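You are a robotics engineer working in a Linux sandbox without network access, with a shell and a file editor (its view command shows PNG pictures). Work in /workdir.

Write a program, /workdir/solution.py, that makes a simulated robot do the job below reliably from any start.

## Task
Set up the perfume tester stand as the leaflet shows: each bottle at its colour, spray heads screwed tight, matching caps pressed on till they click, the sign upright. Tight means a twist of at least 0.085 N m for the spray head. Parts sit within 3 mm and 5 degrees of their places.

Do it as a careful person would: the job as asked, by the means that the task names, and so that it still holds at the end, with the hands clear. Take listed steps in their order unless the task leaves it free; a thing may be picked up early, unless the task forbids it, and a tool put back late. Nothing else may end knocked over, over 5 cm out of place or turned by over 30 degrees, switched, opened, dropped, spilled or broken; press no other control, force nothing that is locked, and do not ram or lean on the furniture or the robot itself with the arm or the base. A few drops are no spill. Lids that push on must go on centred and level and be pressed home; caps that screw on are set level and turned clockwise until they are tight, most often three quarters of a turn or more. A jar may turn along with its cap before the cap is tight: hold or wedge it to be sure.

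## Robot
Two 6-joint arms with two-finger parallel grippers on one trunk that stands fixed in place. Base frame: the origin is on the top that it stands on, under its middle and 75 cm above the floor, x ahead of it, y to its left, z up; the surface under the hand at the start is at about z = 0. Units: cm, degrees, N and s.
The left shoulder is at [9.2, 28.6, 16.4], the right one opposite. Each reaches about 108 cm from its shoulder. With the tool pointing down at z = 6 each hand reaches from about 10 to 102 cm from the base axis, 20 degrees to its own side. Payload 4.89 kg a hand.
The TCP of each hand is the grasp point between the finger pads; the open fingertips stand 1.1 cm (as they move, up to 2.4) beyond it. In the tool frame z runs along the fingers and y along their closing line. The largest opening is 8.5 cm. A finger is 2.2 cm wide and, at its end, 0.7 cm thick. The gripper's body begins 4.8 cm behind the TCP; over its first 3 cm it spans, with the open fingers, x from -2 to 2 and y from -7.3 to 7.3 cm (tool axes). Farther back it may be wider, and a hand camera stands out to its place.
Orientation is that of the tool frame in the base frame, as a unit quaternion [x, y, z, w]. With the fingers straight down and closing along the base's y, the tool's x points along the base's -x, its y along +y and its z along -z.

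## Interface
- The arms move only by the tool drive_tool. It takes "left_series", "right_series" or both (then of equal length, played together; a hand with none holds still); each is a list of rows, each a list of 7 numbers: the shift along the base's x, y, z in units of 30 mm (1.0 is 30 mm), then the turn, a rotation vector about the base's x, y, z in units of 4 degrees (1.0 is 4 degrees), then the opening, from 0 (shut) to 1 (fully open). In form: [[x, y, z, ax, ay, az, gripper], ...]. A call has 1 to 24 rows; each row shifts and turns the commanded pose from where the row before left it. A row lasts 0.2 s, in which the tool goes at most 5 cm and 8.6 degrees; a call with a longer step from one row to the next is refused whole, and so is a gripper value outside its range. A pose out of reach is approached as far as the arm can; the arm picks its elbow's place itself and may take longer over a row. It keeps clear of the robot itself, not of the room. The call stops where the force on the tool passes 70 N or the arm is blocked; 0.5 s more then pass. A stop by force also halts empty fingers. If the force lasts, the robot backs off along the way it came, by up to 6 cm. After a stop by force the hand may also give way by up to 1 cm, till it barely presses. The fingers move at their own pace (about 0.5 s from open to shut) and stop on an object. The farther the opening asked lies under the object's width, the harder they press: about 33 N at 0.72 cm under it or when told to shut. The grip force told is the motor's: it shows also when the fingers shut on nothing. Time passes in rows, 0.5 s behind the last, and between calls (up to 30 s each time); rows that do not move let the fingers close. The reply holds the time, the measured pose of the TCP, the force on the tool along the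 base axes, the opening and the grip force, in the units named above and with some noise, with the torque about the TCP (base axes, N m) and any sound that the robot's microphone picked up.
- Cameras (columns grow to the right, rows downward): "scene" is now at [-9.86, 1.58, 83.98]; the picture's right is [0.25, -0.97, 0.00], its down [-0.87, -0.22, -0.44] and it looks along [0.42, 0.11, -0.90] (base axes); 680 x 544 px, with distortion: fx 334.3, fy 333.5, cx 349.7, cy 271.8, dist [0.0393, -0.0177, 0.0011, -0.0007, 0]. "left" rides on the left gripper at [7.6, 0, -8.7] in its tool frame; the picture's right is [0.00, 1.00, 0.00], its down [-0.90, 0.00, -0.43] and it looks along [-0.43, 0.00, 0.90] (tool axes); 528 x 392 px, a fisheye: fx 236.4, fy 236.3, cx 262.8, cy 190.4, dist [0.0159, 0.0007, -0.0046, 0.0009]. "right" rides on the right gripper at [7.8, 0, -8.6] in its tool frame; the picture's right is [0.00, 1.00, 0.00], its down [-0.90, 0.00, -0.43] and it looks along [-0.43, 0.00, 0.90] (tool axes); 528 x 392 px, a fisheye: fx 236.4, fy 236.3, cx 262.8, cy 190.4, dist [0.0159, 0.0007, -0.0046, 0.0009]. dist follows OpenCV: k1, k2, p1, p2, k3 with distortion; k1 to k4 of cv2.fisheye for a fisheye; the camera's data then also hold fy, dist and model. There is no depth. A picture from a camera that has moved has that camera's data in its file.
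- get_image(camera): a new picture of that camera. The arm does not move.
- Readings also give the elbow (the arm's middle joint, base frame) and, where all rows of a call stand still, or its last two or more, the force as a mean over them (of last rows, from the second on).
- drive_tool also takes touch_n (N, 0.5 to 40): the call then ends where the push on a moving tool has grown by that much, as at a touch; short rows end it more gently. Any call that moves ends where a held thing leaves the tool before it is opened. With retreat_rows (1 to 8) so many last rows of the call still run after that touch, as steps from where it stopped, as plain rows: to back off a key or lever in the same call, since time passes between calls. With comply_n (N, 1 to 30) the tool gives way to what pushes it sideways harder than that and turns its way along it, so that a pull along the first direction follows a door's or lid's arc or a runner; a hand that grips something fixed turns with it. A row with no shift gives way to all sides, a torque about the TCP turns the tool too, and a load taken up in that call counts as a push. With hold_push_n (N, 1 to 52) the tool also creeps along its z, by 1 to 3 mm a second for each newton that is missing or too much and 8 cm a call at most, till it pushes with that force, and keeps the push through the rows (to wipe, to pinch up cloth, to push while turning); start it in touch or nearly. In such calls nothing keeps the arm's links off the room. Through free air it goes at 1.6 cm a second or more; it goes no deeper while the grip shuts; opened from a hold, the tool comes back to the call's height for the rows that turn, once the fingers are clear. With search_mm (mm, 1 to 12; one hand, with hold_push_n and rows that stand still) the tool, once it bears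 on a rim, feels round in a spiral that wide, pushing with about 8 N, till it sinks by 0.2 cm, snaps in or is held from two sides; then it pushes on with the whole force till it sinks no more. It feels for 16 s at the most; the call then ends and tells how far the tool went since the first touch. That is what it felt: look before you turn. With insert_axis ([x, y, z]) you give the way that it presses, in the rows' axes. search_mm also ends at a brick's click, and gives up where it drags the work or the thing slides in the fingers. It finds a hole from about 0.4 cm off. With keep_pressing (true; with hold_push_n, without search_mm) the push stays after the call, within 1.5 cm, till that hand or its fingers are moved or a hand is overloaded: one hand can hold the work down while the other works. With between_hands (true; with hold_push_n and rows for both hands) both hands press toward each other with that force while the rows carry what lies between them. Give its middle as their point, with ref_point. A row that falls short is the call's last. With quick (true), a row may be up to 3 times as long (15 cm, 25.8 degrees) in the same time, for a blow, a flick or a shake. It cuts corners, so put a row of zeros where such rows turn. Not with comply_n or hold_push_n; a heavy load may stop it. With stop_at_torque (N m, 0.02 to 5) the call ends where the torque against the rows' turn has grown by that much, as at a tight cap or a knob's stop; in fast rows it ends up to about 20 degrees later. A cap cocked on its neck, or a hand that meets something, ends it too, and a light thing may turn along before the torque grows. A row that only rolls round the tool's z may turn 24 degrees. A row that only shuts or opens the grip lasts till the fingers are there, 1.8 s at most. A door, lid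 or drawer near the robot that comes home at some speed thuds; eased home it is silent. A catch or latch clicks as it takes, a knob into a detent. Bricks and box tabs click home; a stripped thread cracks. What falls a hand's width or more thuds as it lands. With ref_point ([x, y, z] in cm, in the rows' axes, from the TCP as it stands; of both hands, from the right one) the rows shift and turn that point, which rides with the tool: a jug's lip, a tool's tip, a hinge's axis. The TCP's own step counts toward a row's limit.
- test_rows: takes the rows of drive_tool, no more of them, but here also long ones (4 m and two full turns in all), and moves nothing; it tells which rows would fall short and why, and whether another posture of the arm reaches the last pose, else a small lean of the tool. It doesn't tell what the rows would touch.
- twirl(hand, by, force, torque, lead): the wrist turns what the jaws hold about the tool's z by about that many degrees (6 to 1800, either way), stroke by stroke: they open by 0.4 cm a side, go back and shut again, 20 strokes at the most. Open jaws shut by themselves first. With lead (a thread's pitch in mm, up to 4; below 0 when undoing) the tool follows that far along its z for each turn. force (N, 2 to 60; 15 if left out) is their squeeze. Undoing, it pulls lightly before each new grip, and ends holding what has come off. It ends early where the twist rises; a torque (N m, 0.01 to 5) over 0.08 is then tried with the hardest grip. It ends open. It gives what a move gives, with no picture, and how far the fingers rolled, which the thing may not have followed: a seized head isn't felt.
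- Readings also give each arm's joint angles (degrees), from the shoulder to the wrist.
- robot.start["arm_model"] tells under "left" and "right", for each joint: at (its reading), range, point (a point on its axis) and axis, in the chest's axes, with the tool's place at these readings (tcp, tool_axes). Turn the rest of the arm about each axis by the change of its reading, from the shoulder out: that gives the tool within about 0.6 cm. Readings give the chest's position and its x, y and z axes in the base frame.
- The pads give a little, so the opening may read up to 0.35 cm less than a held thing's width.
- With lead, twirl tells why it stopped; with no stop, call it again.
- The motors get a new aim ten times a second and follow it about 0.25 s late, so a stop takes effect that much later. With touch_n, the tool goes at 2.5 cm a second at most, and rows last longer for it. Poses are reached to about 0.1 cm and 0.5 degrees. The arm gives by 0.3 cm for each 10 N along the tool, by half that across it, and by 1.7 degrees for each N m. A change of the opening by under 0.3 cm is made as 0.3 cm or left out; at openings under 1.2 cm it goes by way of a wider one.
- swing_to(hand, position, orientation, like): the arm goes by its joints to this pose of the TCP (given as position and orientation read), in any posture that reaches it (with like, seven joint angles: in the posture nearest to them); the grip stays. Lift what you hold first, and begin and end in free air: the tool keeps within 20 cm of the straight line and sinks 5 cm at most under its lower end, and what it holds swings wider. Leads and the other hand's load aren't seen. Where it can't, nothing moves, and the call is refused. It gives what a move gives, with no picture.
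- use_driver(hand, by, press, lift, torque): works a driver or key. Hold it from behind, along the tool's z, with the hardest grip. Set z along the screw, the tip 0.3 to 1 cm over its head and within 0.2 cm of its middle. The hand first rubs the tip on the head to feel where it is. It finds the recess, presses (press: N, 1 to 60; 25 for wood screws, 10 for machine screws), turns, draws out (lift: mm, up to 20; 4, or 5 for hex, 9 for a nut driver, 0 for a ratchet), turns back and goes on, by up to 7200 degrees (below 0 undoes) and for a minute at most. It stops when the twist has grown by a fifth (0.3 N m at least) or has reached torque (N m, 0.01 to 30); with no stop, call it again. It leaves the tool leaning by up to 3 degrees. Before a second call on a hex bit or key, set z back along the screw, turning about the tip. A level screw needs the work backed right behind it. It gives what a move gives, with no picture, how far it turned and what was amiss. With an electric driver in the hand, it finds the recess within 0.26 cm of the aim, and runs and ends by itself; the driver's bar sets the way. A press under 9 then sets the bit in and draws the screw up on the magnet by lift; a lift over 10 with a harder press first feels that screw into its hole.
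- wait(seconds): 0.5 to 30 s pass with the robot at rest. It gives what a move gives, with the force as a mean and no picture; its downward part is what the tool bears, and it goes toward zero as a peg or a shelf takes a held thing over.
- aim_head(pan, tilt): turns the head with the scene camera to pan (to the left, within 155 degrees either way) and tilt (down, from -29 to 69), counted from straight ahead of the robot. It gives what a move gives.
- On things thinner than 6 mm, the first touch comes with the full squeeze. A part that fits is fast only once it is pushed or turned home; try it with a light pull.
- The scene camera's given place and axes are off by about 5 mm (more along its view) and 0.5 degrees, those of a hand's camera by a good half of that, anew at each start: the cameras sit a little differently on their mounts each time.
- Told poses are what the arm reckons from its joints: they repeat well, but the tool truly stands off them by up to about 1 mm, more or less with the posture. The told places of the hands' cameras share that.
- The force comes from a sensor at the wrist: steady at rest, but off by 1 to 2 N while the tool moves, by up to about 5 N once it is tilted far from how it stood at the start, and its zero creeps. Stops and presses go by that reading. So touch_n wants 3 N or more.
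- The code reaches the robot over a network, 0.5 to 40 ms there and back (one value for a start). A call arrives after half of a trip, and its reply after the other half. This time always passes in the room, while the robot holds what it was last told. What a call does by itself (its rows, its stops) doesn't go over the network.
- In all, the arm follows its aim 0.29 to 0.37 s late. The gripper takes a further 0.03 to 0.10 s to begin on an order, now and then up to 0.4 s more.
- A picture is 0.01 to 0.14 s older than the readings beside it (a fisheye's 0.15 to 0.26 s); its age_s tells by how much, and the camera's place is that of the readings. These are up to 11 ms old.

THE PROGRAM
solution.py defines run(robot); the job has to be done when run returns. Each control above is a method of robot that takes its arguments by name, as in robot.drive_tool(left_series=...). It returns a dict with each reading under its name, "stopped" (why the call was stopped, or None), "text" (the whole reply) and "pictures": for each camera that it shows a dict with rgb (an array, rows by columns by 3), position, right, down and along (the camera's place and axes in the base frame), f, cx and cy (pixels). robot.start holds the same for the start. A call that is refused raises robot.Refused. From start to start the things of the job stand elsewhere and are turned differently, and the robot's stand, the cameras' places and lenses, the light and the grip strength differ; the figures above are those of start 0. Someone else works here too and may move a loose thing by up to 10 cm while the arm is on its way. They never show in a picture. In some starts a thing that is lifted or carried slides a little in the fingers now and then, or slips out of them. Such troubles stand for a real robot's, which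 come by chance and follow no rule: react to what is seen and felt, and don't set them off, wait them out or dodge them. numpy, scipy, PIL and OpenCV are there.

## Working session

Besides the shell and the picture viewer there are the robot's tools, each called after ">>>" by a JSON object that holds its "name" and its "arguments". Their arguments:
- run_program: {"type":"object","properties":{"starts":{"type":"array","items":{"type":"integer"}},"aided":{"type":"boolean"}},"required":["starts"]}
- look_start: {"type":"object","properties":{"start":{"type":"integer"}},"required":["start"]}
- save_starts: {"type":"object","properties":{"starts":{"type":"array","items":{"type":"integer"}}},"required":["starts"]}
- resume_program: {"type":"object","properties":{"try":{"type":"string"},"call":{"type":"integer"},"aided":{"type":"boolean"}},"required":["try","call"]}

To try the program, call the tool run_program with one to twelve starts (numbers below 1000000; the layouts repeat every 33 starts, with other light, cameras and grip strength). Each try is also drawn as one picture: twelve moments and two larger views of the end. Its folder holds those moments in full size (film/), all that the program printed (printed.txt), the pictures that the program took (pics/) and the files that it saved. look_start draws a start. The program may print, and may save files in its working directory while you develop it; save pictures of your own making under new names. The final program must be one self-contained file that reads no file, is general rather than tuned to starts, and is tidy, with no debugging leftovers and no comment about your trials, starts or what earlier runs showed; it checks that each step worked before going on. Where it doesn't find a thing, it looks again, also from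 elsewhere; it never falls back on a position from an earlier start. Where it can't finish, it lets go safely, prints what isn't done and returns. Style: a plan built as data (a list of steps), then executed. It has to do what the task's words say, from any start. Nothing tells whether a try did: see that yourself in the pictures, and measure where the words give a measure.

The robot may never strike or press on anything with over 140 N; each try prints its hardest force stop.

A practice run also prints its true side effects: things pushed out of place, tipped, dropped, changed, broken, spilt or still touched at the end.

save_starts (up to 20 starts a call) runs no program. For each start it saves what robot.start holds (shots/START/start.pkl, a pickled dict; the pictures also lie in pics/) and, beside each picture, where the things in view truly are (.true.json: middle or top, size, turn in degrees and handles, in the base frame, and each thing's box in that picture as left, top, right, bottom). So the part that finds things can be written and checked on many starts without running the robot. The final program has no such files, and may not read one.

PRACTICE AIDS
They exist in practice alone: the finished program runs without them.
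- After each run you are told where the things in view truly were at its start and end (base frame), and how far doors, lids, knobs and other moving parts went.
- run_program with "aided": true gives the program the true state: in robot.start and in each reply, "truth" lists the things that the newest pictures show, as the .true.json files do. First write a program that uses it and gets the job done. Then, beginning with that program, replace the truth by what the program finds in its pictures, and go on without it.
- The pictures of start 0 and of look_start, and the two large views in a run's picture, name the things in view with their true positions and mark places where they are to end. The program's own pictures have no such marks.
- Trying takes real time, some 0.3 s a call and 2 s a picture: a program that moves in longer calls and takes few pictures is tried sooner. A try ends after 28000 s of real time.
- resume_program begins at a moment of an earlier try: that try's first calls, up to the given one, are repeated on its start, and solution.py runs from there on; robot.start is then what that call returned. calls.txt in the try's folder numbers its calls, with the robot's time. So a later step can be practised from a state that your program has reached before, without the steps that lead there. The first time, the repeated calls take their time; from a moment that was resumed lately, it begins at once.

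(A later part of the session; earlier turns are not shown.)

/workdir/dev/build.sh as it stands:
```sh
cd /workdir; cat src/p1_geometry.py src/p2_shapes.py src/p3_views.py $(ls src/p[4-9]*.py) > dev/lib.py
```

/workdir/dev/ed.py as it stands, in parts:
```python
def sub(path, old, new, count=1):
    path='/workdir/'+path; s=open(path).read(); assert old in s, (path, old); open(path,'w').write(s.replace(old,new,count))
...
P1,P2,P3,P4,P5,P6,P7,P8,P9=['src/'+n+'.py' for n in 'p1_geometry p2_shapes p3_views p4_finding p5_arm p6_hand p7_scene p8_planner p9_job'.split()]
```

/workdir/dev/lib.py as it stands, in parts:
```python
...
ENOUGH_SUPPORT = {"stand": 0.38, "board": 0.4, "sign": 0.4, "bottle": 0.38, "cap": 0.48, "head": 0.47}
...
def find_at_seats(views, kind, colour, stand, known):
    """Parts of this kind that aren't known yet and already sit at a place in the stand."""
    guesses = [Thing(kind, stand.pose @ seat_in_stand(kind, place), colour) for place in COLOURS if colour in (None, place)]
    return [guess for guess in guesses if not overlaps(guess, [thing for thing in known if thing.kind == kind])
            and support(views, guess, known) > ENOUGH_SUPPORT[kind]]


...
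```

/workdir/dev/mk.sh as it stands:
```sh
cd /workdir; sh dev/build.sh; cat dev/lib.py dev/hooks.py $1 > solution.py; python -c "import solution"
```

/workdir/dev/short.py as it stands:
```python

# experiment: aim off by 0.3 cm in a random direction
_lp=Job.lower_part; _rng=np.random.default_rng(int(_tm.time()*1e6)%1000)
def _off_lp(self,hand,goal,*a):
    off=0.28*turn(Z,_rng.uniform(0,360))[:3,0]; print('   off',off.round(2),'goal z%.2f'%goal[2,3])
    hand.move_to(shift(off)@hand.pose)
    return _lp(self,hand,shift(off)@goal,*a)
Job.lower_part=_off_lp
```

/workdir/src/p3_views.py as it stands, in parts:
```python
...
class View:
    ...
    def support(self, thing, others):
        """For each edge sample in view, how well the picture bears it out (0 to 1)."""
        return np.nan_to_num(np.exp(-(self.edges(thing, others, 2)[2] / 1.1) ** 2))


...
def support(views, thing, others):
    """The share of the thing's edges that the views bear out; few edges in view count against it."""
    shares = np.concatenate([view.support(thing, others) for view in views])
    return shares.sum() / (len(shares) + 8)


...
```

```bash
cd /workdir/dev; cat ed.py; python - <<'EOF'
from ed import *
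sub(P4,'''            and support(views, guess, known) > ENOUGH_SUPPORT[kind]]''','''            and support(views, guess, known) > 0.33]''')
EOF
sh mk.sh dev/short.py; cat hooks.py | head -80; cat summ.py
```

```text
def sub(path, old, new, count=1):
    path='/workdir/'+path; s=open(path).read(); assert old in s, (path, old); open(path,'w').write(s.replace(old,new,count))
def between(path, a, b, new):
    path='/workdir/'+path; s=open(path).read(); i=s.index(a); j=s.index(b,i+1) if b else len(s); open(path,'w').write(s[:i]+new+s[j:])
P1,P2,P3,P4,P5,P6,P7,P8,P9=['src/'+n+'.py' for n in 'p1_geometry p2_shapes p3_views p4_finding p5_arm p6_hand p7_scene p8_planner p9_job'.split()]

# ======== dev hooks (not part of the final program)
import pickle as _pk, time as _tm
_LOG=[]
def _fmt(t): return '%s(%.2f,%.2f,%.2f|%.0f)'%(t,*t.centre,tilt(t.pose))
def dump_scene(scene,name='scene.pkl',start=None):
    _pk.dump(dict(things=[(t.kind,t.colour,t.pose) for t in scene.things],bare=scene.table.bare,room=scene.table.room,mounts={k:h.mount for k,h in scene.hands.items()},
        poses={k:h.pose for k,h in scene.hands.items()},start={k:v for k,v in start.items() if k!='pictures'},eyes={k:start['pictures'][k]['position'] for k in scene.hands}),open(name,'wb'))
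_look=Hand.look
def _logged_look(self,close=True):
    r=self.robot.get_image(camera=self.name); pic=r['pictures'][self.name]
    _LOG.append((getattr(self,'tag',''),self.name,self.pose.copy(),self.width,pic,r.get('truth'),self.mount.copy(),
        [(t.kind,t.colour,t.pose.copy()) for t in _SCENE[0].things] if _SCENE else [],None if self.load is None else (self.load.kind,self.load.colour,self.load.pose.copy())))
    v=View(pic,self,close); v.number=len(_LOG)-1; v.truth=r.get('truth'); return v
Hand.look=_logged_look
_SCENE=[]
_init=Scene.__init__
def _scene_init(self,robot): _init(self,robot); _SCENE[:]=[self]
Scene.__init__=_scene_init
def save_log(robot): _pk.dump(({k:v for k,v in robot.start.items() if k!='pictures'},_LOG),open('log.pkl','wb'))
_call=Hand.call
_SKIP=('left_','right_','time','chest','head pan','left joints','right joints')
def _logged_call(self,control,**kw):
    try: return _call(self,control,**kw)
    finally:
        r=self.reply; ex=[l.replace('the force on the tool changed by as much as','touch').replace('stopped in ','').replace(' hand)',')').replace('tool went since the first touch','went')[:60] for l in r['text'].split('\n') if not l.startswith(_SKIP) and l.strip() and not l.startswith(('stops so far','hardest press'))]+([r['heard']] if 'heard' in r else [])
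        if ex or 'hold_push_n' in kw: print('   .',r['time'],control if control!='drive_tool' else {k:v for k,v in kw.items() if 'series' not in k and k!='insert_axis'},'z%.2f'%self.pose[2,3],'F',r[self.name+'_force'],*ex)
Hand.call=_logged_call
_confirm=Scene.confirm
def _logged_confirm(self,view,thing,*a,**k):
    P=thing.pose; c=thing.centre
    try: _confirm(self,view,thing,*a,**k)
    finally: print('   v%d'%view.number,thing,'d',(thing.centre-c).round(2),'%.1f'%np.linalg.norm(turn_between(P,thing.pose)),'s%.2f'%support([view],thing,self.besides(thing)),_terr(view,thing))
def _terr(view,thing):
    T=[np.array(t['centre']) for t in view.truth or [] if ('head' in t['name'] and thing.kind=='head') or (thing.kind in('stand','sign','board') and t['name'].endswith(thing.kind)) or (thing.colour and t['name'].startswith(thing.colour) and t['name'].endswith('cap')==(thing.kind=='cap'))]
    return 'err %s'%(thing.centre-min(T,key=lambda c:np.linalg.norm(c-thing.centre))).round(2) if T else ''
Scene.confirm=_logged_confirm
_cg=Hand.check_grip
def _logged_cg(self,view,others):
    P=self.load.pose; c=self.load.centre
    try: _cg(self,view,others)
    finally: print('   v%d'%view.number,'grip',self.load,'d',((self.load.centre-c)@self.pose[:3,:3]).round(2),(turn_between(P,self.load.pose)@self.pose[:3,:3]).round(1),'s%.2f'%support([view],self.load,others),_terr(view,self.load))
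Hand.check_grip=_logged_cg
def _wrap(cls,name,show):
    f=getattr(cls,name)
    def g(self,*a,**k):
        s=show(self,*a)
        if s: print(s)
        return f(self,*a,**k)
    setattr(cls,name,g)
_T0=_tm.time()
def _now(): return 't%.0f/w%.0f'%(max(h.reply['time'] for h in _SCENE[0].hands.values()),_tm.time()-_T0)
for _n in ('seat','tighten','press','straighten','check'): _wrap(Job,_n,lambda s,st:'## %s %s'%(st,_now()))
_wrap(Hand,'take',lambda s,t,g,w:'  take %s %s lean %.0f/%.0f w%.1f o%.1f g%s'%(s.name,_fmt(t),180-tilt(s.pose),180-tilt(g),w,s.opening,g[:3,3].round(1)))
_wrap(Job,'make_room',lambda s,t:'  make room for %s'%_fmt(t))
_wrap(Scene,'squeeze_in',lambda s,t:'  squeeze for %s'%_fmt(t))
_wrap(Hand,'let_go',lambda s,o:'  let go %s'%_fmt(s.load))
_sv=Scene.survey
def _logged_sv(self,hand):
    _sv(self,hand); print('## surveyed',_now(),'v',len(_LOG),'missing',self.missing(),'sign',len(self.all_of('sign')),'seated',len(self.seated))
    dump_scene(self,'scene%d.pkl'%len(_LOG),hand.robot.start)
Scene.survey=_logged_sv
_rf=rated_fit
def rated_fit(views,guess,others,spread,*a):
    r=_rf(views,guess,others,spread,*a)
    if spread is IN_SLOT: print('   v%d lean %.1f s%.2f'%(views[0].number,tilt(r[1]),r[0]),_terr(views[0],guess))
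    return r
_run=run
def run(robot):
    np.set_printoptions(suppress=True,linewidth=200)
    import sys,io
    out=sys.stdout; buf=open('trace.txt','w',buffering=1); sys.stdout=buf
    try: _run(robot)
    except BaseException:
        import traceback; traceback.print_exc(file=buf)
    finally:
        print('END',_now()); sys.stdout=out; buf.close(); save_log(robot)
        print(''.join(l for l in open('trace.txt') if not l.startswith(('  ','##')))[-1200:])
import sys,glob,re,numpy as np
def nums(s): return [float(x) for x in s.split()]
for f in sorted(glob.glob('/workdir/runs/%s*/trace.txt'%sys.argv[1])):
    L=open(f).read().split('\n'); out=[]; takes=0; turned=[]; acc=0; searches=0; lean=[]; lows=[]
    for l in L:
        if l.startswith('  take'): takes+=1
        m=re.search(r'v(\d+) grip (.*) d \[(.*?)\] \[(.*?)\] s(\S+) ?(?:err \[(.*)\])?',l)
        if m:
            d,r=nums(m[3]),nums(m[4]); e=nums(m[6]) if m[6] else [0]
            if max(map(abs,d))>0.2 or max(map(abs,r))>1.5 or max(map(abs,e))>0.25 or float(m[5])<0.42: out.append('v%s %s d%s r%s s%s e%s'%(m[1],m[2],d,r,m[5],e))
        m=re.search(r'fingers rolled: (\S+)',l)
        if m:
            acc+=float(m[1])
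            if 'stopped' in l: turned.append(int(acc)); acc=0
        if 'search_mm' in l: searches+=1
        m=re.search(r'lean (\S+) s(\S+)',l)
        if m and l.startswith('   v'): lean.append(m[2])
        m=re.search(r'   v(\d+) (?!grip|lean)(.*) d .* s(\d\.\d+)',l)
        if m and float(m[3])<0.48: lows.append('v%s %s %s'%(m[1],m[2],m[3]))
    print(f.split('/')[-2],'takes',takes,'searches',searches,'turned',turned,'lean',' '.join(lean),'low',lows)
    for o in out: print('    ',o)
```

>>> {"name": "run_program", "arguments": {"starts": [171,172,173,177], "aided": true}}

```text
start 171: the program ran to its end; ended at 1258 s after 968 calls; force stops 0; side effects: none; picture: runs/026_start171/film.png
truly, at the start (base frame, cm): tester stand middle [32.4, -9.9, 1.8], turned 90.0 degrees; pink rose tester middle [26.3, 22.3, 4.6], turned -10.0 degrees; yellow lemon tester middle [29.0, 33.6, 4.6], turned 149.0 degrees; blue ocean tester middle [28.0, 13.2, 4.6], turned -90.0 degrees; green mint tester middle [28.0, 27.6, 4.6], turned -90.0 degrees; scent sign middle [40.5, 31.0, 8.3], turned -90.0 degrees; spray head middle [34.4, 43.1, 1.2], turned 149.0 degrees; pink tester cap middle [21.3, 27.6, 2.7], turned -90.0 degrees; spray head middle [34.8, 27.6, 5.0], turned -90.0 degrees; yellow tester cap middle [21.3, 10.5, 2.7], turned -27.0 degrees; spray head middle [34.8, 20.4, 5.0], turned -90.0 degrees; blue tester cap middle [24.7, 40.4, 2.3], turned -10.0 degrees; spray head middle [39.3, 18.6, 2.0], turned -35.0 degrees; green tester cap middle [21.3, 20.4, 2.7], turned -90.0 degrees; perfume bottle trigger middle [66.2, -13.8, 2.9], turned to -0.0 degrees (shut 0.0, open 16.0); tester stand leaflet middle [55.3, 17.6, 13.3],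 turned -91.0 degrees
truly, at the end (base frame, cm): tester stand middle [32.4, -9.9, 1.8], turned 90.0 degrees; pink rose tester middle [19.9, -3.1, 3.8], turned 45.0 degrees; yellow lemon tester middle [29.0, 33.6, 4.6], turned 149.0 degrees; blue ocean tester middle [28.0, 13.2, 4.6], turned -90.0 degrees; green mint tester middle [28.0, 27.6, 4.6], turned -90.0 degrees; scent sign middle [40.5, 31.0, 8.3], turned -90.0 degrees; spray head middle [34.4, 43.1, 1.2], turned 149.0 degrees; pink tester cap middle [21.3, 27.6, 2.7], turned -90.0 degrees; spray head middle [34.8, 27.6, 5.0], turned -90.0 degrees; yellow tester cap middle [21.3, 10.5, 2.7], turned -27.0 degrees; spray head middle [34.8, 20.4, 5.0], turned -90.0 degrees; blue tester cap middle [24.3, 40.4, 2.3], turned -8.0 degrees; spray head middle [39.3, 18.6, 2.0], turned -35.0 degrees; green tester cap middle [21.3, 20.4, 2.7], turned -90.0 degrees; tester stand leaflet middle [55.3, 17.6, 13.3], turned -91.0 degrees
truly, parts that move: perfume bottle trigger turns from 0 (shut) to 16 (open) degrees: -0 at the start, -0 to -0 on the way, -0 at the end
seat the pink bottle: the pink bottle slipped out of the fingers
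seat the pink bottle: the pink bottle won't go into its place
seat the pink bottle: the pink bottle won't go into its place
seat the pink bottle: the pink bottle won't go into its place
seat the pink bottle: the pink bottle won't go into its place
seat the pink bottle: the pink bottle won't go into its place
Not done: seat the pink bottle, seat the yellow bottle, seat the blue bottle, seat the green bottle, seat the pink spray head, tighten the pink spray head, seat the yellow spray head, tighten the yellow spray head, seat the blue spray head, tighten the blue spray head, seat the green spray head, tighten the green spray head, seat the pink cap, press the pink cap, seat the yellow cap, press the yellow cap, seat the blue cap, press the blue cap, seat the green cap, press the green cap, seat the sign, straighten the sign, check
END t1258/w2018

start 172: the program ran to its end; ended at 1423 s after 1131 calls; force stops 0; side effects: none; picture: runs/026_start172/film.png
truly, at the start (base frame, cm): tester stand middle [29.0, -12.2, 1.8], turned -159.0 degrees; pink rose tester middle [26.7, 20.0, 4.6], turned -15.0 degrees; yellow lemon tester middle [29.2, 44.7, 1.8], turned -105.0 degrees; blue ocean tester middle [28.0, 13.2, 4.6], turned -90.0 degrees; green mint tester middle [27.3, 31.6, 4.6], turned -105.0 degrees; scent sign middle [40.5, 31.0, 8.3], turned -90.0 degrees; spray head middle [43.5, 46.0, 1.2], turned 16.0 degrees; pink tester cap middle [21.3, 27.6, 2.7], turned -90.0 degrees; spray head middle [34.8, 27.6, 5.0], turned -90.0 degrees; yellow tester cap middle [21.3, 13.2, 2.7], turned -90.0 degrees; spray head middle [34.8, 20.4, 5.0], turned -90.0 degrees; blue tester cap middle [21.3, 34.8, 2.7], turned -90.0 degrees; spray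 head middle [38.0, 14.8, 2.0], turned 11.0 degrees; green tester cap middle [21.3, 20.4, 2.7], turned -90.0 degrees; perfume bottle trigger middle [66.2, -13.8, 2.9], turned to -0.0 degrees (shut 0.0, open 16.0); tester stand leaflet middle [55.6, 16.3, 13.3], turned -92.0 degrees
truly, at the end (base frame, cm): tester stand middle [29.0, -12.2, 1.8], turned -159.0 degrees; pink rose tester middle [27.9, 1.9, 3.8], turned -45.0 degrees; yellow lemon tester middle [29.2, 44.7, 1.8], turned -105.0 degrees; blue ocean tester middle [28.0, 13.2, 4.6], turned -90.0 degrees; green mint tester middle [27.3, 31.6, 4.6], turned -105.0 degrees; scent sign middle [40.5, 31.0, 8.3], turned -90.0 degrees; spray head middle [43.5, 46.0, 1.2], turned 16.0 degrees; pink tester cap middle [21.3, 27.6, 2.7], turned -90.0 degrees; spray head middle [34.8, 27.6, 5.0], turned -90.0 degrees; yellow tester cap middle [21.3, 13.2, 2.7], turned -90.0 degrees; spray head middle [34.8, 20.4, 5.0], turned -90.0 degrees; blue tester cap middle [21.3, 34.8, 2.7], turned -90.0 degrees; spray head middle [38.0, 14.8, 2.0], turned 11.0 degrees; green tester cap middle [21.3, 20.4, 2.7], turned -90.0 degrees; tester stand leaflet middle [55.6, 16.3, 13.3], turned -92.0 degrees; folded sweatshirt middle [87.4, 28.6, 13.8], turned -101.0 degrees
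truly, parts that move: perfume bottle trigger turns from 0 (shut) to 16 (open) degrees: -0 at the start, -0 to -0 on the way, -0 at the end
seat the pink bottle: the pink bottle won't go into its place
seat the pink bottle: the pink bottle won't go into its place
seat the pink bottle: the pink bottle won't go into its place
seat the pink bottle: the pink bottle won't go into its place
seat the pink bottle: the pink bottle won't go into its place
seat the pink bottle: the pink bottle won't go into its place
Not done: seat the pink bottle, seat the yellow bottle, seat the blue bottle, seat the green bottle, seat the pink spray head, tighten the pink spray head, seat the yellow spray head, tighten the yellow spray head, seat the blue spray head, tighten the blue spray head, seat the green spray head, tighten the green spray head, seat the pink cap, press the pink cap, seat the yellow cap, press the yellow cap, seat the blue cap, press the blue cap, seat the green cap, press the green cap, seat the sign, straighten the sign, check
END t1423/w2088

start 173: the program ran to its end; ended at 1382 s after 1132 calls; force stops 0; side effects: none; picture: runs/026_start173/film.png
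truly, at the start (base frame, cm): tester stand middle [27.1, -12.0, 1.8], turned -166.0 degrees; pink rose tester middle [28.0, 20.4, 4.6], turned -90.0 degrees; yellow lemon tester middle [27.8, 37.9, 4.6], turned 139.0 degrees; blue ocean tester middle [25.4, 3.9, 1.8], turned 153.0 degrees; green mint tester middle [28.0, 27.6, 4.6], turned -90.0 degrees; scent sign middle [40.6, 31.0, 8.3], turned -90.0 degrees; spray head middle [34.8, 34.8, 5.0], turned -90.0 degrees; pink tester cap middle [21.3, 27.6, 2.7], turned -90.0 degrees; spray head middle [32.2, 25.5, 2.0], turned 0.0 degrees; yellow tester cap middle [20.1, 11.7, 2.7], turned -69.0 degrees; spray head middle [34.8, 20.4, 5.0], turned -90.0 degrees; blue tester cap middle [21.3, 34.8, 2.7], turned -90.0 degrees; spray head middle [36.0, 1.2, 1.2], turned 98.0 degrees; green tester cap middle [21.3, 20.4, 2.7], turned -90.0 degrees; perfume bottle trigger middle [66.2, -13.8, 2.9], turned to -0.0 degrees (shut 0.0, open 16.0); tester stand leaflet middle [56.1, 17.2, 13.3], turned -91.0 degrees
truly, at the end (base frame, cm): tester stand middle [26.9, -12.0, 1.8], turned -166.0 degrees; pink rose tester middle [42.8, -22.9, 3.8], turned -135.0 degrees; yellow lemon tester middle [27.8, 37.9, 4.6], turned 139.0 degrees; blue ocean tester middle [25.4, 3.9, 1.8], turned 153.0 degrees; green mint tester middle [28.0, 27.6, 4.6], turned -90.0 degrees; scent sign middle [40.6, 31.0, 8.3], turned -90.0 degrees; spray head middle [34.8, 34.8, 5.0], turned -90.0 degrees; pink tester cap middle [21.3, 27.6, 2.7], turned -90.0 degrees; spray head middle [32.2, 25.5, 2.0], turned 0.0 degrees; yellow tester cap middle [20.1, 11.7, 2.7], turned -69.0 degrees; spray head middle [34.8, 20.4, 5.0], turned -90.0 degrees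; blue tester cap middle [21.3, 34.8, 2.7], turned -90.0 degrees; spray head middle [36.0, 1.2, 1.2], turned 98.0 degrees; green tester cap middle [21.3, 20.4, 2.7], turned -90.0 degrees; tester stand leaflet middle [56.1, 17.2, 13.3], turned -91.0 degrees
truly, parts that move: perfume bottle trigger turns from 0 (shut) to 16 (open) degrees: -0 at the start, -0 to -0 on the way, -0 at the end
seat the pink bottle: the pink bottle won't go into its place
seat the pink bottle: the pink bottle won't go into its place
seat the pink bottle: the pink bottle won't go into its place
seat the pink bottle: the pink bottle won't go into its place
seat the pink bottle: the pink bottle won't go into its place
seat the pink bottle: the pink bottle won't go into its place
Not done: seat the pink bottle, seat the yellow bottle, seat the blue bottle, seat the green bottle, seat the pink spray head, tighten the pink spray head, seat the yellow spray head, tighten the yellow spray head, seat the blue spray head, tighten the blue spray head, seat the green spray head, tighten the green spray head, seat the pink cap, press the pink cap, seat the yellow cap, press the yellow cap, seat the blue cap, press the blue cap, seat the green cap, press the green cap, seat the sign, straighten the sign, check
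END t1382/w2266

start 177: the program ran to its end; ended at 1873 s after 1633 calls; force stops 0; side effects: none; picture: runs/026_start177/film.png
truly, at the start (base frame, cm): tester stand middle [27.5, -10.6, 1.8], turned -51.0 degrees; pink rose tester middle [28.0, 20.4, 4.6], turned -90.0 degrees; yellow lemon tester middle [26.1, 33.1, 4.6], turned -116.0 degrees; blue ocean tester middle [29.7, 10.1, 4.6], turned -65.0 degrees; green mint tester middle [28.0, 27.6, 4.6], turned -90.0 degrees; scent sign middle [40.5, 31.0, 8.3], turned -90.0 degrees; spray head middle [37.1, 40.3, 1.2], turned 94.0 degrees; pink tester cap middle [21.3, 27.6, 2.7], turned -90.0 degrees; spray head middle [34.8, 27.6, 5.0], turned -90.0 degrees; yellow tester cap middle [19.1, 13.1, 2.7], turned 103.0 degrees; spray head middle [34.8, 20.4, 5.0], turned -90.0 degrees; blue tester cap middle [20.6, 42.6, 1.6], turned -177.0 degrees; spray head middle [38.7, 7.5, 1.2], turned -104.0 degrees; green tester cap middle [21.3, 20.4, 2.7], turned -90.0 degrees; tester stand leaflet middle [54.7, 15.5, 13.3], turned -91.0 degrees; tester parts board middle [30.5, 24.0, 2.9], turned -90.0 degrees
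truly, at the end (base frame, cm): tester stand middle [27.5, -10.6, 1.8], turned -51.0 degrees; pink rose tester middle [20.6, -3.9, 5.0], turned -52.0 degrees; yellow lemon tester middle [28.8, 46.1, 3.8], turned -46.0 degrees; blue ocean tester middle [29.7, 10.1, 4.6], turned -65.0 degrees; green mint tester middle [28.0, 27.6, 4.6], turned -90.0 degrees; scent sign middle [40.5, 31.0, 8.3], turned -90.0 degrees; spray head middle [37.1, 40.3, 1.2], turned 94.0 degrees; pink tester cap middle [21.3, 27.6, 2.7], turned -90.0 degrees; spray head middle [34.8, 27.6, 5.0], turned -90.0 degrees; yellow tester cap middle [19.1, 13.1, 2.7], turned 103.0 degrees; spray head middle [34.8, 20.4, 5.0], turned -90.0 degrees; blue tester cap middle [20.6, 42.6, 1.6], turned -177.0 degrees; spray head middle [38.7, 7.5, 1.2], turned -104.0 degrees; green tester cap middle [21.3, 20.4, 2.7], turned -90.0 degrees; tester stand leaflet middle [54.7, 15.5, 13.3], turned -91.0 degrees; folded sweatshirt middle [87.4, 28.6, 13.8], turned -101.0 degrees
truly, parts that move: perfume bottle trigger turns from 0 (shut) to 16 (open) degrees: -0 at the start, -0 to -0 on the way, -0 at the end
seat the pink bottle: the pink bottle shifted in the fingers
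seat the pink bottle: the pink bottle won't go into its place
seat the pink bottle: the pink bottle won't go into its place
seat the pink bottle: the pink bottle won't go into its place
seat the yellow bottle: the yellow bottle won't go into its place
seat the yellow bottle: the yellow bottle won't go into its place
seat the yellow bottle: the yellow bottle won't go into its place
seat the yellow bottle: the yellow bottle won't go into its place
seat the yellow bottle: the yellow bottle won't go into its place
seat the yellow bottle: the yellow bottle slipped out of the fingers
Not done: seat the yellow bottle, seat the blue bottle, seat the green bottle, seat the pink spray head, tighten the pink spray head, seat the yellow spray head, tighten the yellow spray head, seat the blue spray head, tighten the blue spray head, seat the green spray head, tighten the green spray head, seat the pink cap, press the pink cap, seat the yellow cap, press the yellow cap, seat the blue cap, press the blue cap, seat the green cap, press the green cap, seat the sign, straighten the sign, check
END t1873/w2904
```

```bash
cd /workdir; sed -n 1,75p runs/026_start172/trace.txt | cut -c1-200
```

```text
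## surveyed t62/w119 v 10 missing [] sign 1 seated 0
## seat the pink bottle t62/w119
   v10 pink bottle d [0.07 0.02 0.  ] 0.2 s0.63 err [0.18 0.03 0.  ]
  take left pink bottle(26.88,20.03,4.60|0) lean 0/0 w3.6 o5.0 g[-0.   0.   6.4]
   v11 grip pink bottle d [0.13 0.15 0.01] [-0.   0.2  0.1] s0.76 err [0.16 0.02 0.04]
   v11 stand d [ 0.03 -0.03  0.  ] 0.0 s0.93 err [ 0.15  0.03 -0.  ]
   off [0.18 0.22 0.  ] goal z7.63
   . 107.3 {'touch_n': 6} z9.95 F [-0.8, -1.5, 0.3] row 9 (left): touch was asked; the commanded pose now lies o
   . 108.4 {'hold_push_n': 6} z9.96 F [-4.2, -0.2, 5.3]
   . 111.8 {'hold_push_n': 6} z10.05 F [-0.5, 0.1, 2.5]
   . 115.1 {'hold_push_n': 6} z10.03 F [-0.6, 0.5, 1.4]
   . 118.4 {'hold_push_n': 6} z10.03 F [-1.0, 0.5, 3.5]
   . 121.7 {'hold_push_n': 6} z10.03 F [-0.3, 0.3, 0.5]
   . 125.0 {'hold_push_n': 6} z9.98 F [0.4, -0.4, -0.4]
   . 128.3 {'hold_push_n': 6} z9.86 F [-0.1, 0.0, -0.7]
   . 131.6 {'hold_push_n': 6} z9.96 F [-2.0, -0.8, 2.8]
   . 134.9 {'hold_push_n': 6} z10.02 F [-0.9, 0.4, 3.0]
   . 138.2 {'hold_push_n': 6} z10.05 F [0.1, -0.1, 0.6]
   . 141.5 {'hold_push_n': 6} z10.04 F [-0.1, -0.3, 1.2]
   . 144.8 {'hold_push_n': 6} z9.97 F [0.0, 0.2, -0.8]
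   . 148.1 {'hold_push_n': 6} z9.95 F [-0.3, 0.9, 0.9]
   . 151.4 {'hold_push_n': 6} z10.02 F [-0.8, 0.3, 2.6]
   v12 grip pink bottle d [ 0.04  0.01 -0.01] [-0.   0.4  0. ] s0.78 err [0.17 0.   0.02]
   v12 stand d [-0.01  0.02  0.  ] 0.0 s0.92 err [ 0.14  0.05 -0.  ]
   off [0.26 0.11 0.  ] goal z7.62
   . 159.5 {'touch_n': 6} z10.04 F [-0.1, 0.2, 1.4] row 8 (left): touch was asked; the commanded pose now lies o
   . 160.6 {'hold_push_n': 6} z10.04 F [-1.1, 0.1, 5.0]
   . 163.9 {'hold_push_n': 6} z10.02 F [-0.2, 0.1, 0.5]
   . 167.2 {'hold_push_n': 6} z10.03 F [-0.7, -0.2, 1.3]
   . 170.5 {'hold_push_n': 6} z10.01 F [-0.5, -0.5, 2.2]
   . 173.8 {'hold_push_n': 6} z9.98 F [-0.8, 0.4, 0.1]
   . 177.1 {'hold_push_n': 6} z9.95 F [0.0, 0.3, -0.9]
   . 180.4 {'hold_push_n': 6} z9.93 F [-0.6, 0.2, 1.1]
   . 183.7 {'hold_push_n': 6} z10.02 F [-1.0, 0.5, 3.2]
   . 187.0 {'hold_push_n': 6} z10.04 F [-0.1, 0.1, 1.4]
   . 190.3 {'hold_push_n': 6} z10.02 F [0.1, -0.1, 1.7]
   . 193.7 {'hold_push_n': 6} z10.03 F [0.3, 0.0, 0.5]
   . 197.0 {'hold_push_n': 6} z9.91 F [0.2, 0.0, -0.8]
   . 200.3 {'hold_push_n': 6} z10.04 F [-0.9, 1.5, 2.9]
   . 203.6 {'hold_push_n': 6} z10.00 F [-0.5, 1.8, 2.5]
   v13 grip pink bottle d [-0.02 -0.   -0.01] [-0.   0.3  0. ] s0.77 err [ 0.13 -0.   -0.01]
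   v13 stand d [ 0.01 -0.01  0.  ] 0.1 s0.93 err [ 0.15  0.04 -0.  ]
   off [ 0.27 -0.07  0.  ] goal z7.61
   . 211.6 {'touch_n': 6} z9.90 F [-1.0, 0.8, 0.3] row 8 (left): touch was asked; the commanded pose now lies o
   . 212.7 {'hold_push_n': 6} z9.90 F [-3.7, 0.0, 5.4]
   . 216.0 {'hold_push_n': 6} z10.00 F [-0.6, -0.1, 2.5]
   . 219.3 {'hold_push_n': 6} z10.01 F [-0.7, 0.2, 1.8]
   . 222.6 {'hold_push_n': 6} z10.04 F [-0.4, 0.2, 1.9]
   . 225.9 {'hold_push_n': 6} z9.92 F [-0.7, 0.4, -0.4]
   . 229.2 {'hold_push_n': 6} z9.86 F [-0.5, 0.3, -1.0]
   . 232.5 {'hold_push_n': 6} z10.01 F [-1.0, 1.2, 3.4]
   . 235.8 {'hold_push_n': 6} z9.99 F [-0.9, 0.6, 2.4]
   . 239.1 {'hold_push_n': 6} z10.00 F [-0.5, 0.3, 0.4]
   . 242.4 {'hold_push_n': 6} z10.05 F [-0.5, 0.0, 2.3]
   . 245.8 {'hold_push_n': 6} z9.93 F [0.2, 0.2, -1.2]
   . 249.1 {'hold_push_n': 6} z9.93 F [-0.7, 1.5, 1.2]
   . 252.4 {'hold_push_n': 6} z9.99 F [-1.5, 1.3, 4.0]
   . 255.7 {'hold_push_n': 6} z9.99 F [-0.3, 0.4, 2.5]
seat the pink bottle: the pink bottle won't go into its place
## surveyed t279/w470 v 21 missing [] sign 1 seated 0
   v21 grip pink bottle d [ 0.   -0.04 -0.04] [-0.   0.1 -0. ] s0.77 err [ 0.11 -0.03 -0.02]
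   . 289.0 {'touch_n': 4} z6.41 F [0.1, 0.4, 0.3] row 6 (left): touch was asked; the commanded pose now lies o
  let go pink bottle(28.02,2.05,3.84|0)
## surveyed t310/w517 v 29 missing [] sign 1 seated 0
## seat the pink bottle t310/w517
   v29 pink bottle d [ 0.06 -0.04  0.  ] 0.1 s0.56 err [ 0.15 -0.02  0.02]
  take left pink bottle(28.05,1.98,3.82|0) lean 1/0 w3.6 o5.0 g[-0.   0.   6.4]
   v30 grip pink bottle d [ 0.04  0.12 -0.02] [-0.   0.4  0. ] s0.76 err [ 0.2  -0.09 -0.04]
   v30 stand d [ 0.02 -0.05  0.  ] 0.0 s0.93 err [ 0.14 -0.   -0.  ]
   off [ 0.23 -0.16  0.  ] goal z7.60
   . 332.7 {'touch_n': 6} z9.90 F [0.2, 1.3, -0.6] row 9 (left): touch was asked; the commanded pose now lies o
   . 333.8 {'hold_push_n': 6} z9.88 F [-1.4, 3.4, 5.9]
   . 337.1 {'hold_push_n': 6} z9.94 F [-1.7, 4.0, 4.9]
   . 340.4 {'hold_push_n': 6} z10.00 F [-0.3, 0.2, 2.4]
   . 343.7 {'hold_push_n': 6} z9.91 F [-0.7, -0.2, 1.1]
```

```bash
cd /workdir; grep -n -B3 -A12 "let go pink" runs/026_start177/trace.txt | cut -c1-180 | tail -60; grep -c . runs/026_start177/trace.txt; grep -h "search_mm" runs/02[2-5]*/trace.txt | cut -c1-220 | head -40
```

```text
77-  take left pink bottle(43.34,-11.50,3.84|1) lean 15/15 w3.6 o5.0 g[0.4 0.  6.2]
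78-   v46 grip pink bottle d [-0.09  0.09 -0.06] [0.  0.5 0. ] s0.59 err [ 0.15 -0.06  0.04]
79-   v46 stand d [ 0.01 -0.    0.  ] 0.0 s0.79 err [ 0.18 -0.01  0.  ]
80-   off [-0.18 -0.22  0.  ] goal z7.41
81-   . 369.3 {'touch_n': 6} z9.79 F [0.4, -0.3, -1.2] row 8 (left): touch was asked; the commanded pose now lies o
82-   . 370.2 {'hold_push_n': 6} z9.72 F [2.8, 1.2, 4.6]
83-   . 373.1 {'hold_push_n': 6} z9.82 F [-1.0, 1.2, 4.3]
84-   . 376.1 {'hold_push_n': 6} z9.80 F [-0.5, -0.8, -1.3]
85-   . 379.0 {'hold_push_n': 6} z9.74 F [-0.1, -0.5, -1.4]
--
133-## surveyed t523/w940 v 56 missing [] sign 1 seated 0
134-   v56 grip pink bottle d [-0.06 -0.15 -0.02] [-0.   0.2 -0. ] s0.69 err [ 0.07  0.16 -0.03]
135-   . 531.3 {'touch_n': 4} z6.17 F [-0.1, -0.6, 0.8] row 6 (left): touch was asked; the commanded pose now lies o
136:  let go pink bottle(29.00,45.05,3.82|0)
137-## surveyed t550/w985 v 64 missing [] sign 1 seated 0
138-## seat the pink bottle t550/w985
139-   v64 pink bottle d [-0.02  0.1   0.  ] 1.6 s0.56 err [0.12 0.04 0.01]
140-  take left pink bottle(29.02,45.04,3.81|1) lean 16/15 w3.6 o5.0 g[0.4 0.  6.2]
141-   v65 grip pink bottle d [0.09 0.11 0.  ] [ 0.  -0.1  0. ] s0.55 err [0.08 0.06 0.02]
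142-   v65 stand d [-0.   -0.01  0.  ] 0.0 s0.82 err [ 0.17 -0.01  0.  ]
143-   off [-0.22 -0.17  0.  ] goal z7.42
144-   . 574.7 {'touch_n': 6} z9.88 F [0.1, -0.5, 0.8] row 8 (left): touch was asked; the commanded pose now lies o
145-   . 575.7 {'hold_push_n': 6} z9.87 F [-0.4, 0.5, 5.2]
146-   . 578.6 {'hold_push_n': 6} z9.88 F [-0.6, -0.3, -1.2]
147-   . 581.5 {'hold_push_n': 6} z9.86 F [-0.6, -0.4, -0.1]
148-   . 584.5 {'hold_push_n': 6} z9.80 F [-0.5, -0.7, -1.5]
--
196-## surveyed t728/w1231 v 75 missing [] sign 1 seated 0
197-   v75 grip pink bottle d [-0.31 -0.16  0.76] [-0.   0.3 -0.1] s0.54 err [0.12 0.21 0.07]
198-   . 735.9 {'touch_n': 4} z7.10 F [0.1, 0.2, -0.1] row 6 (left): touch was asked; the commanded pose now lies o
199:  let go pink bottle(29.02,45.99,3.89|0)
200-## surveyed t755/w1262 v 83 missing [] sign 1 seated 0
201-## seat the pink bottle t755/w1262
202-   v83 pink bottle d [0.   0.11 0.  ] 1.7 s0.58 err [0.12 0.13 0.02]
203-  take left pink bottle(28.92,45.83,3.82|1) lean 15/15 w3.6 o5.0 g[0.4 0.  6.2]
204-   v84 grip pink bottle d [ 0.1   0.11 -0.01] [0. 0. 0.] s0.57 err [ 0.13  0.   -0.04]
205-   v84 stand d [0.03 0.05 0.  ] 0.0 s0.79 err [0.19 0.03 0.  ]
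206-   off [ 0.04 -0.28  0.  ] goal z7.41
207-   . 779.9 {'touch_n': 6} z9.82 F [-0.3, -1.2, 0.5] row 8 (left): touch was asked; the commanded pose now lies o
208-   . 780.9 {'hold_push_n': 6} z9.82 F [-1.3, 0.8, 5.8]
209-   . 783.8 {'hold_push_n': 6} z9.80 F [-0.4, -1.0, -1.6]
210-   . 786.7 {'hold_push_n': 6} z9.80 F [-0.8, -0.8, 0.9]
211-   . 789.7 {'hold_push_n': 6} z9.77 F [-0.5, -0.6, -1.1]
--
223-   v85 stand d [ 0.01 -0.01  0.  ] 0.0 s0.77 err [0.2  0.02 0.  ]
224-   off [-0.21  0.18  0.  ] goal z7.38
225-   . 827.5 {'touch_n': 6} z7.74 F [0.2, -1.3, -1.8] row 15 (left): touch was asked; the commanded pose now lies 
226:  let go pink bottle(20.62,-3.76,5.35|1)
227-## seat the yellow bottle t830/w1353
228-   v86 yellow bottle d [0.02 0.06 0.01] 1.2 s0.70 err [0.16 0.04 0.03]
229-  take left yellow bottle(26.26,33.14,4.63|0) lean 15/15 w3.6 o4.4 g[0.4 0.  6.2]
230-   v87 grip yellow bottle d [-0.04  0.12 -0.03] [0.  0.2 0. ] s0.61 err [0.11 0.01 0.02]
231-   v87 stand d [0.   0.03 0.  ] 0.1 s0.87 err [0.21 0.05 0.  ]
232-   off [ 0.26 -0.1   0.  ] goal z7.42
233-   . 851.1 {'touch_n': 6} z9.76 F [-0.9, -0.5, 0.2] row 8 (left): touch was asked; the commanded pose now lies o
234-   . 852.0 {'hold_push_n': 6} z9.76 F [-2.2, 1.4, 5.5]
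235-   . 855.0 {'hold_push_n': 6} z9.86 F [-1.0, 0.6, 4.3]
236-   . 857.9 {'hold_push_n': 6} z9.88 F [-0.9, 0.1, 2.4]
237-   . 860.8 {'hold_push_n': 6} z9.86 F [-0.7, -1.0, -0.2]
238-   . 863.7 {'hold_push_n': 6} z9.78 F [-1.4, -1.2, 0.3]
548
   . 209.0 {'hold_push_n': 6, 'search_mm': 3} z7.59 F [-0.2, 0.0, -0.3] the left went: [0.06, 0.05, -2.24] row 3 (left): it sank and bears again, or is held from two s
   . 128.8 {'hold_push_n': 6, 'search_mm': 3} z7.70 F [0.2, 0.4, 0.9] the left went: [-0.06, 0.14, -2.23] row 3 (left): it sank and bears again, or is held from two s
   . 186.0 {'hold_push_n': 6, 'search_mm': 3} z7.54 F [0.3, -0.1, 0.2] the left went: [-0.1, 0.03, -2.29] row 3 (left): it sank and bears again, or is held from two s
   . 678.9 {'hold_push_n': 5, 'search_mm': 3} z9.50 F [0.0, -1.6, -0.9] the left went: [-0.16, -0.01, -0.72] row 3 (left): it sank and bears again, or is held from two s
   . 792.7 {'hold_push_n': 12, 'search_mm': 3} z11.68 F [-0.2, 1.3, 6.8] the left went: [0.07, -0.08, -0.1]
   . 933.3 {'hold_push_n': 12, 'search_mm': 3} z11.95 F [3.8, -1.5, 7.8] the left went: [-0.16, 0.1, 0.0]
   . 225.0 {'hold_push_n': 6, 'search_mm': 3} z7.59 F [-0.1, 2.2, 4.4] the left went: [0.06, 0.06, -0.02]
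   . 898.5 {'hold_push_n': 12, 'search_mm': 3} z11.69 F [0.6, 0.3, 1.1] the left went: [0.0, 0.0, -0.05] heard: snap row 3 (left): it sank and bears again, or is held from two s snap
   . 1053.9 {'hold_push_n': 12, 'search_mm': 3} z11.93 F [-1.0, 1.5, 7.1] the left went: [0.13, -0.14, -0.02]
   . 1107.7 {'hold_push_n': 12, 'search_mm': 3} z11.92 F [3.5, -1.5, 6.4] the left went: [-0.21, 0.1, 0.0]
   . 301.8 {'hold_push_n': 6, 'search_mm': 3} z7.62 F [2.1, -0.5, 4.3] the left went: [-0.1, 0.02, 0.0]
   . 498.8 {'hold_push_n': 5, 'search_mm': 3} z9.70 F [4.1, -7.0, 5.5] the left went: [-0.23, 0.06, -0.09]
   . 357.3 {'hold_push_n': 5, 'search_mm': 3} z10.53 F [-0.3, -0.7, 4.9] the left went: [-0.19, 0.14, -4.57]
   . 372.8 {'hold_push_n': 5, 'search_mm': 3} z13.73 F [0.5, -1.9, -0.9] the left went: [-0.23, -0.3, -1.37] row 3 (left): it sank and bears again, or is held from two s
   . 385.9 {'hold_push_n': 5, 'search_mm': 3} z13.69 F [-0.1, -1.1, -0.3] the left went: [0.3, -0.16, -1.4] row 3 (left): it sank and bears again, or is held from two s
   . 483.4 {'hold_push_n': 5, 'search_mm': 3} z9.66 F [0.1, -0.9, -0.9] the left went: [0.02, 0.13, -0.72] row 3 (left): it sank and bears again, or is held from two s
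   . 255.3 {'hold_push_n': 5, 'search_mm': 3} z10.75 F [-0.5, 0.2, 0.5] the left went: [0.04, 0.18, -0.76] row 3 (left): it sank and bears again, or is held from two s
   . 138.4 {'hold_push_n': 6, 'search_mm': 3} z8.07 F [-1.1, 0.0, 0.2] the left went: [0.14, -0.05, 0.0] row 3 (left): it sank and bears again, or is held from two s
   . 1170.3 {'hold_push_n': 12, 'search_mm': 3} z11.86 F [3.0, -0.2, 8.8] the left went: [-0.21, -0.04, 0.02]
   . 1324.7 {'hold_push_n': 12, 'search_mm': 3} z11.85 F [2.9, 1.1, 7.2] the left went: [-0.11, -0.1, -0.01]
   . 423.8 {'hold_push_n': 5, 'search_mm': 3} z9.77 F [0.6, 0.3, -1.3] the left went: [-0.11, 0.02, -0.68] row 3 (left): it sank and bears again, or is held from two s
   . 670.4 {'hold_push_n': 5, 'search_mm': 3} z9.77 F [0.6, 0.0, -0.7] the left went: [-0.06, 0.1, -0.75] row 3 (left): it sank and bears again, or is held from two s
   . 916.6 {'hold_push_n': 5, 'search_mm': 3} z9.78 F [1.9, -1.9, 1.9] the right went: [0.17, 0.14, -0.74] row 3 (right): it sank and bears again, or is held from two 
   . 1131.5 {'hold_push_n': 12, 'search_mm': 3} z11.70 F [2.3, 3.1, 7.1] the left went: [-0.14, -0.15, 0.03]
   . 202.1 {'hold_push_n': 6, 'search_mm': 3} z7.68 F [-0.1, 0.7, 0.4] the left went: [-0.03, 0.09, -2.23] row 3 (left): it sank and bears again, or is held from two s
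   . 236.3 {'hold_push_n': 6, 'search_mm': 3} z7.65 F [-0.5, 0.2, 0.0] the left went: [-0.03, 0.09, -2.26] row 3 (left): it sank and bears again, or is held from two s
   . 564.6 {'hold_push_n': 5, 'search_mm': 3} z9.54 F [0.1, 2.6, -0.3] the left went: [0.0, 0.07, -0.75] row 3 (left): it sank and bears again, or is held from two s
   . 723.7 {'hold_push_n': 5, 'search_mm': 3} z9.71 F [0.1, 2.5, -3.1] the left went: [-0.23, 0.11, -0.76] row 3 (left): it sank and bears again, or is held from two s
   . 869.6 {'hold_push_n': 12, 'search_mm': 3} z11.71 F [0.3, 2.6, 7.7] the left went: [0.09, -0.12, -0.05]
   . 223.6 {'hold_push_n': 5, 'search_mm': 3} z10.71 F [2.0, -3.6, 3.6] the left went: [-0.03, 0.12, -0.11]
   . 355.2 {'hold_push_n': 5, 'search_mm': 3} z9.80 F [0.2, -1.3, -0.6] the left went: [0.01, 0.15, -0.72] row 3 (left): it sank and bears again, or is held from two s
   . 363.5 {'hold_push_n': 5, 'search_mm': 3} z11.66 F [0.6, 0.2, 0.6] the left went: [0.08, -0.01, -4.52] row 3 (left): it sank and bears again, or is held from two s
   . 677.3 {'hold_push_n': 5, 'search_mm': 3} z9.61 F [1.6, 0.2, 2.7] the left went: [0.0, 0.2, 0.04]
   . 940.5 {'hold_push_n': 12, 'search_mm': 3} z11.80 F [-1.8, 0.6, 8.6] the left went: [0.11, 0.04, -0.02]
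   . 1024.8 {'hold_push_n': 12, 'search_mm': 3} z11.93 F [-0.6, -3.0, 7.4] the left went: [-0.11, 0.22, 0.01]
   . 490.2 {'hold_push_n': 5, 'search_mm': 3} z9.70 F [-0.2, -2.4, 0.6] the left went: [-0.01, -0.02, -0.75] row 3 (left): it sank and bears again, or is held from two s
   . 635.1 {'hold_push_n': 5, 'search_mm': 3} z10.75 F [-1.0, -2.1, -1.2] the left forearm leant on something, up to 80 N hardest press of base, trunk or arm so far: 100 N row 3 (left): the arm was blocked (forearm on so
   . 647.4 {'hold_push_n': 5, 'search_mm': 3} z10.55 F [-0.9, -1.6, -1.1] the left went: [0.05, -0.03, 0.12] the left forearm leant on something, up to 83 N hardest press of base, trunk or arm so far: 100 N row 3 (left):
   . 660.8 {'hold_push_n': 5, 'search_mm': 3} z10.74 F [-1.2, -1.0, -1.4] the left forearm leant on something, up to 82 N hardest press of base, trunk or arm so far: 132 N row 3 (left): the arm was blocked (forearm on so
   . 752.2 {'hold_push_n': 5, 'search_mm': 3} z10.39 F [-1.3, -1.7, -1.5] the left forearm leant on something, up to 81 N hardest press of base, trunk or arm so far: 132 N row 3 (left): the arm was blocked (forearm on so
```

```bash
cd /workdir; ls runs/025_start169 | head -20; ls runs | tail -20; f=$(ls runs/025*/solution.py runs/025*solution.py 2>/dev/null | head -1); echo $f; grep -n -A22 "def lower_part" $f; grep -n -A20 "def insert" $f
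```

```text
calls.txt
film
film.png
log.pkl
pics
printed.txt
scene10.pkl
scene107.pkl
scene123.pkl
scene139.pkl
scene59.pkl
scene75.pkl
scene91.pkl
solution.py
trace.txt
024_start150
024_start159
024_start160
024_start163
025_start108
025_start110
025_start113
025_start119
025_start145
025_start148
025_start150
025_start163
025_start165
025_start166
025_start169
025_start170
026_start171
026_start172
026_start173
026_start177
runs/025_start108/solution.py
1580:    def lower_part(self, hand, goal, slack, force):
1581-        """Lowers the load to the goal, feeling for the way in at each rim that it lands on; tells whether it is in."""
1582-        for _ in range(2):
1583-            hand.feel_to(raised(goal, -0.1), force)
1584-            rim = hand.pose[2, 3] - goal[2, 3]
1585-            height = rim if rim < slack else hand.push(force, 3, search_mm=3) - goal[2, 3]
1586-            if height < slack or rim - height < 2:
1587-                break
1588-            hand.move_to(raised(goal, height + 0.5), 0.3)
1589-        return height < slack
1590-
1591-    def lower_sign(self, hand, goal, depth):
1592-        """Slips one corner of the sign into the slot, then the rest; tells whether it is in.
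1593-
1594-        The camera sees the sign edge on, so it is first squared up on the rim, which also tells its height.
1595-        """
1596-        seat, corner = goal @ inverse(hand.grip), np.array([SIGN_WIDTH / 2, 0, 0])
1597-
1598-        def tool(inward, across, sunk, slant):
1599-            return seat @ shift(-inward, across, depth - sunk) @ turn_about(corner, Y, slant) @ hand.grip
1600-
1601-        on_rim = tool(0, 0.72, 0, 0)
1602-        hand.move_to(raised(on_rim, hand.pose[2, 3] - on_rim[2, 3]))
1612:    def insert(self, hand, fixture, place_of):
1613-        """Puts the load into its place on the fixture and lets go."""
1614-        load = hand.load
1615-        self.carry_over(hand, [place_of()])
1616-        for _ in range(3):
1617-            goal = self.line_up(hand, fixture, place_of)
1618-            above = hand.pose
1619-            if load.kind == "sign":
1620-                inside = self.lower_sign(hand, goal, SLOT_DEPTH if fixture.kind == "stand" else HOLDER_TOP - BOARD_TOP)
1621-            else:
1622-                inside = self.lower_part(hand, goal, *{"bottle": (0.4, 6), "head": (0.3, 5), "cap": (0.6, 12)}[load.kind])
1623-            if inside:
1624-                return self.release(hand)
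1625-            hand.move_to(raised(hand.pose, above[2, 3] - hand.pose[2, 3]), 1.0)
1626-        raise Setback(f"the {load} won't go into its place")
1627-
1628-    def hover_over(self, hand, tools, opening):
1629-        """Goes over the nearest of the tool poses, given in the stand's frame, and checks where the stand is.
1630-
1631-        Gives that pose in the base frame, and the picture.
1632-        """
```

```bash
cd /workdir; grep -n -B12 -A10 "'hold_push_n': 12, 'search_mm'" runs/025_start169/trace.txt | cut -c1-200 | head -90; cat dev/capstat.py
```

```text
89-   v35 stand d [-0.03 -0.07  0.  ] 0.4 s0.90 err [0.02 0.05 0.  ]
90-  take left spray head(36.34,-14.94,7.20|0) lean 0/0 w2.4 o3.6 g[-0.  -0.   7.4]
91-  let go spray head(36.34,-14.94,7.22|0)
92-   . 707.5 twirl z10.59 F [-0.2, -0.7, 0.0] fingers rolled: 360.0 strokes: 3
93-   . 734.8 twirl z10.26 F [0.0, -0.2, -0.2] fingers rolled: 360.0 strokes: 3
94-   . 746.1 twirl z10.27 F [-0.1, -0.1, 0.3] fingers rolled: 1.0 strokes: 2 stopped: the twist at the wrist rose to the torque asked for
95-## seat the pink cap t748/w1390
96-   v36 pink cap d [0.04 0.03 0.  ] 0.0 s0.66 err [0.07 0.07 0.  ]
97-  take left pink cap(21.37,27.67,2.70|0) lean 15/15 w3.3 o4.7 g[0.5 0.  4.2]
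98-   v37 grip pink cap d [-0.06 -0.    0.31] [ 0. -0.  0.] s0.50 err [ 0.03 -0.16 -0.31]
99-   v37 stand d [0.01 0.   0.  ] 0.1 s0.80 err [0.03 0.06 0.  ]
100-   . 772.6 {'touch_n': 12} z12.75 F [0.9, -0.3, 1.0] row 15 (left): touch was asked; the commanded pose now lies 
101:   . 789.9 {'hold_push_n': 12, 'search_mm': 3} z12.70 F [-2.2, 3.4, 9.8] the left went: [0.14, -0.12, -0.04]
102-   v38 grip pink cap d [-0.   -0.   -0.05] [0. 0. 0.] s0.43 err [ 0.12 -0.18 -0.34]
103-   v38 stand d [0.   0.02 0.  ] 0.0 s0.85 err [0.03 0.08 0.  ]
104-   v39 grip pink cap d [ 0.01 -0.01 -0.02] [-0.  0.  0.] s0.44 err [ 0.04 -0.1  -0.32]
105-   v39 stand d [-0.01 -0.    0.  ] 0.1 s0.84 err [0.02 0.07 0.  ]
106-   . 796.3 {'touch_n': 12} z15.38 F [1.1, 0.0, -1.0] row 6 (left): touch was asked; the commanded pose now lies o
107:   . 806.3 {'hold_push_n': 12, 'search_mm': 3} z14.03 F [2.0, 0.1, -0.1] the left went: [0.47, 0.74, -1.34] row 3 (left): it sank and bears again, or is held from two s
108-   v40 grip pink cap d [ 0.01 -0.01 -0.01] [ 0. -0.  0.] s0.44 err [ 0.11 -0.09 -0.29]
109-   v40 stand d [ 0.02 -0.02  0.  ] 0.1 s0.85 err [0.03 0.05 0.  ]
110-   v41 grip pink cap d [ 0.01 -0.    0.01] [ 0. -0.  0.] s0.43 err [ 0.04 -0.18 -0.33]
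111-   v41 stand d [-0.05  0.02  0.  ] 0.0 s0.83 err [-0.02  0.07  0.  ]
112-  let go pink cap(19.53,-5.59,9.25|0)
113-## press the pink cap t818/w1532
114-   v42 stand d [0.02 0.02 0.  ] 0.1 s0.79 err [0.   0.09 0.  ]
115-   . 826.8 {'hold_push_n': 15} z13.30 F [-2.2, -0.6, 14.5]
116-   . 829.4 {'hold_push_n': 28} z13.13 F [-5.7, -1.1, 27.1]
117-   . 832.0 {'hold_push_n': 40} z13.06 F [-8.3, -1.1, 38.2]
import sys,glob,re
for f in sorted(glob.glob('/workdir/runs/%s*/trace.txt'%sys.argv[1])):
    L=open(f).read().split('\n'); out=[]
    for i,l in enumerate(L):
        m=re.match(r'  take \w+ \w+ cap.*lean (\d+)/(\d+) .* g\[(.*)\]',l)
        if m and int(m[2])<=15:
            gz=float(m[3].split()[2]); s='%s:'%m[2]
            for k in L[i+1:i+25]:
                g=re.search(r'grip .* d \[(.*?)\].* err \[(.*?)\]',k)
                if g: s+=' dz%s e%s'%(g[1].split()[2],g[2].split()[2])
                t=re.search(r"\{'(touch_n|hold_push_n)': 12.*?z(\S+)",k)
                if t: s+=' %s%.2f'%(t[1][0].upper(),float(t[2])-gz)
                if k.startswith('  let go'): s+=' ->'+k.split(',')[-1][:4]; break
            out.append(s)
    print(f.split('/')[-2][4:],' | '.join(out))
```

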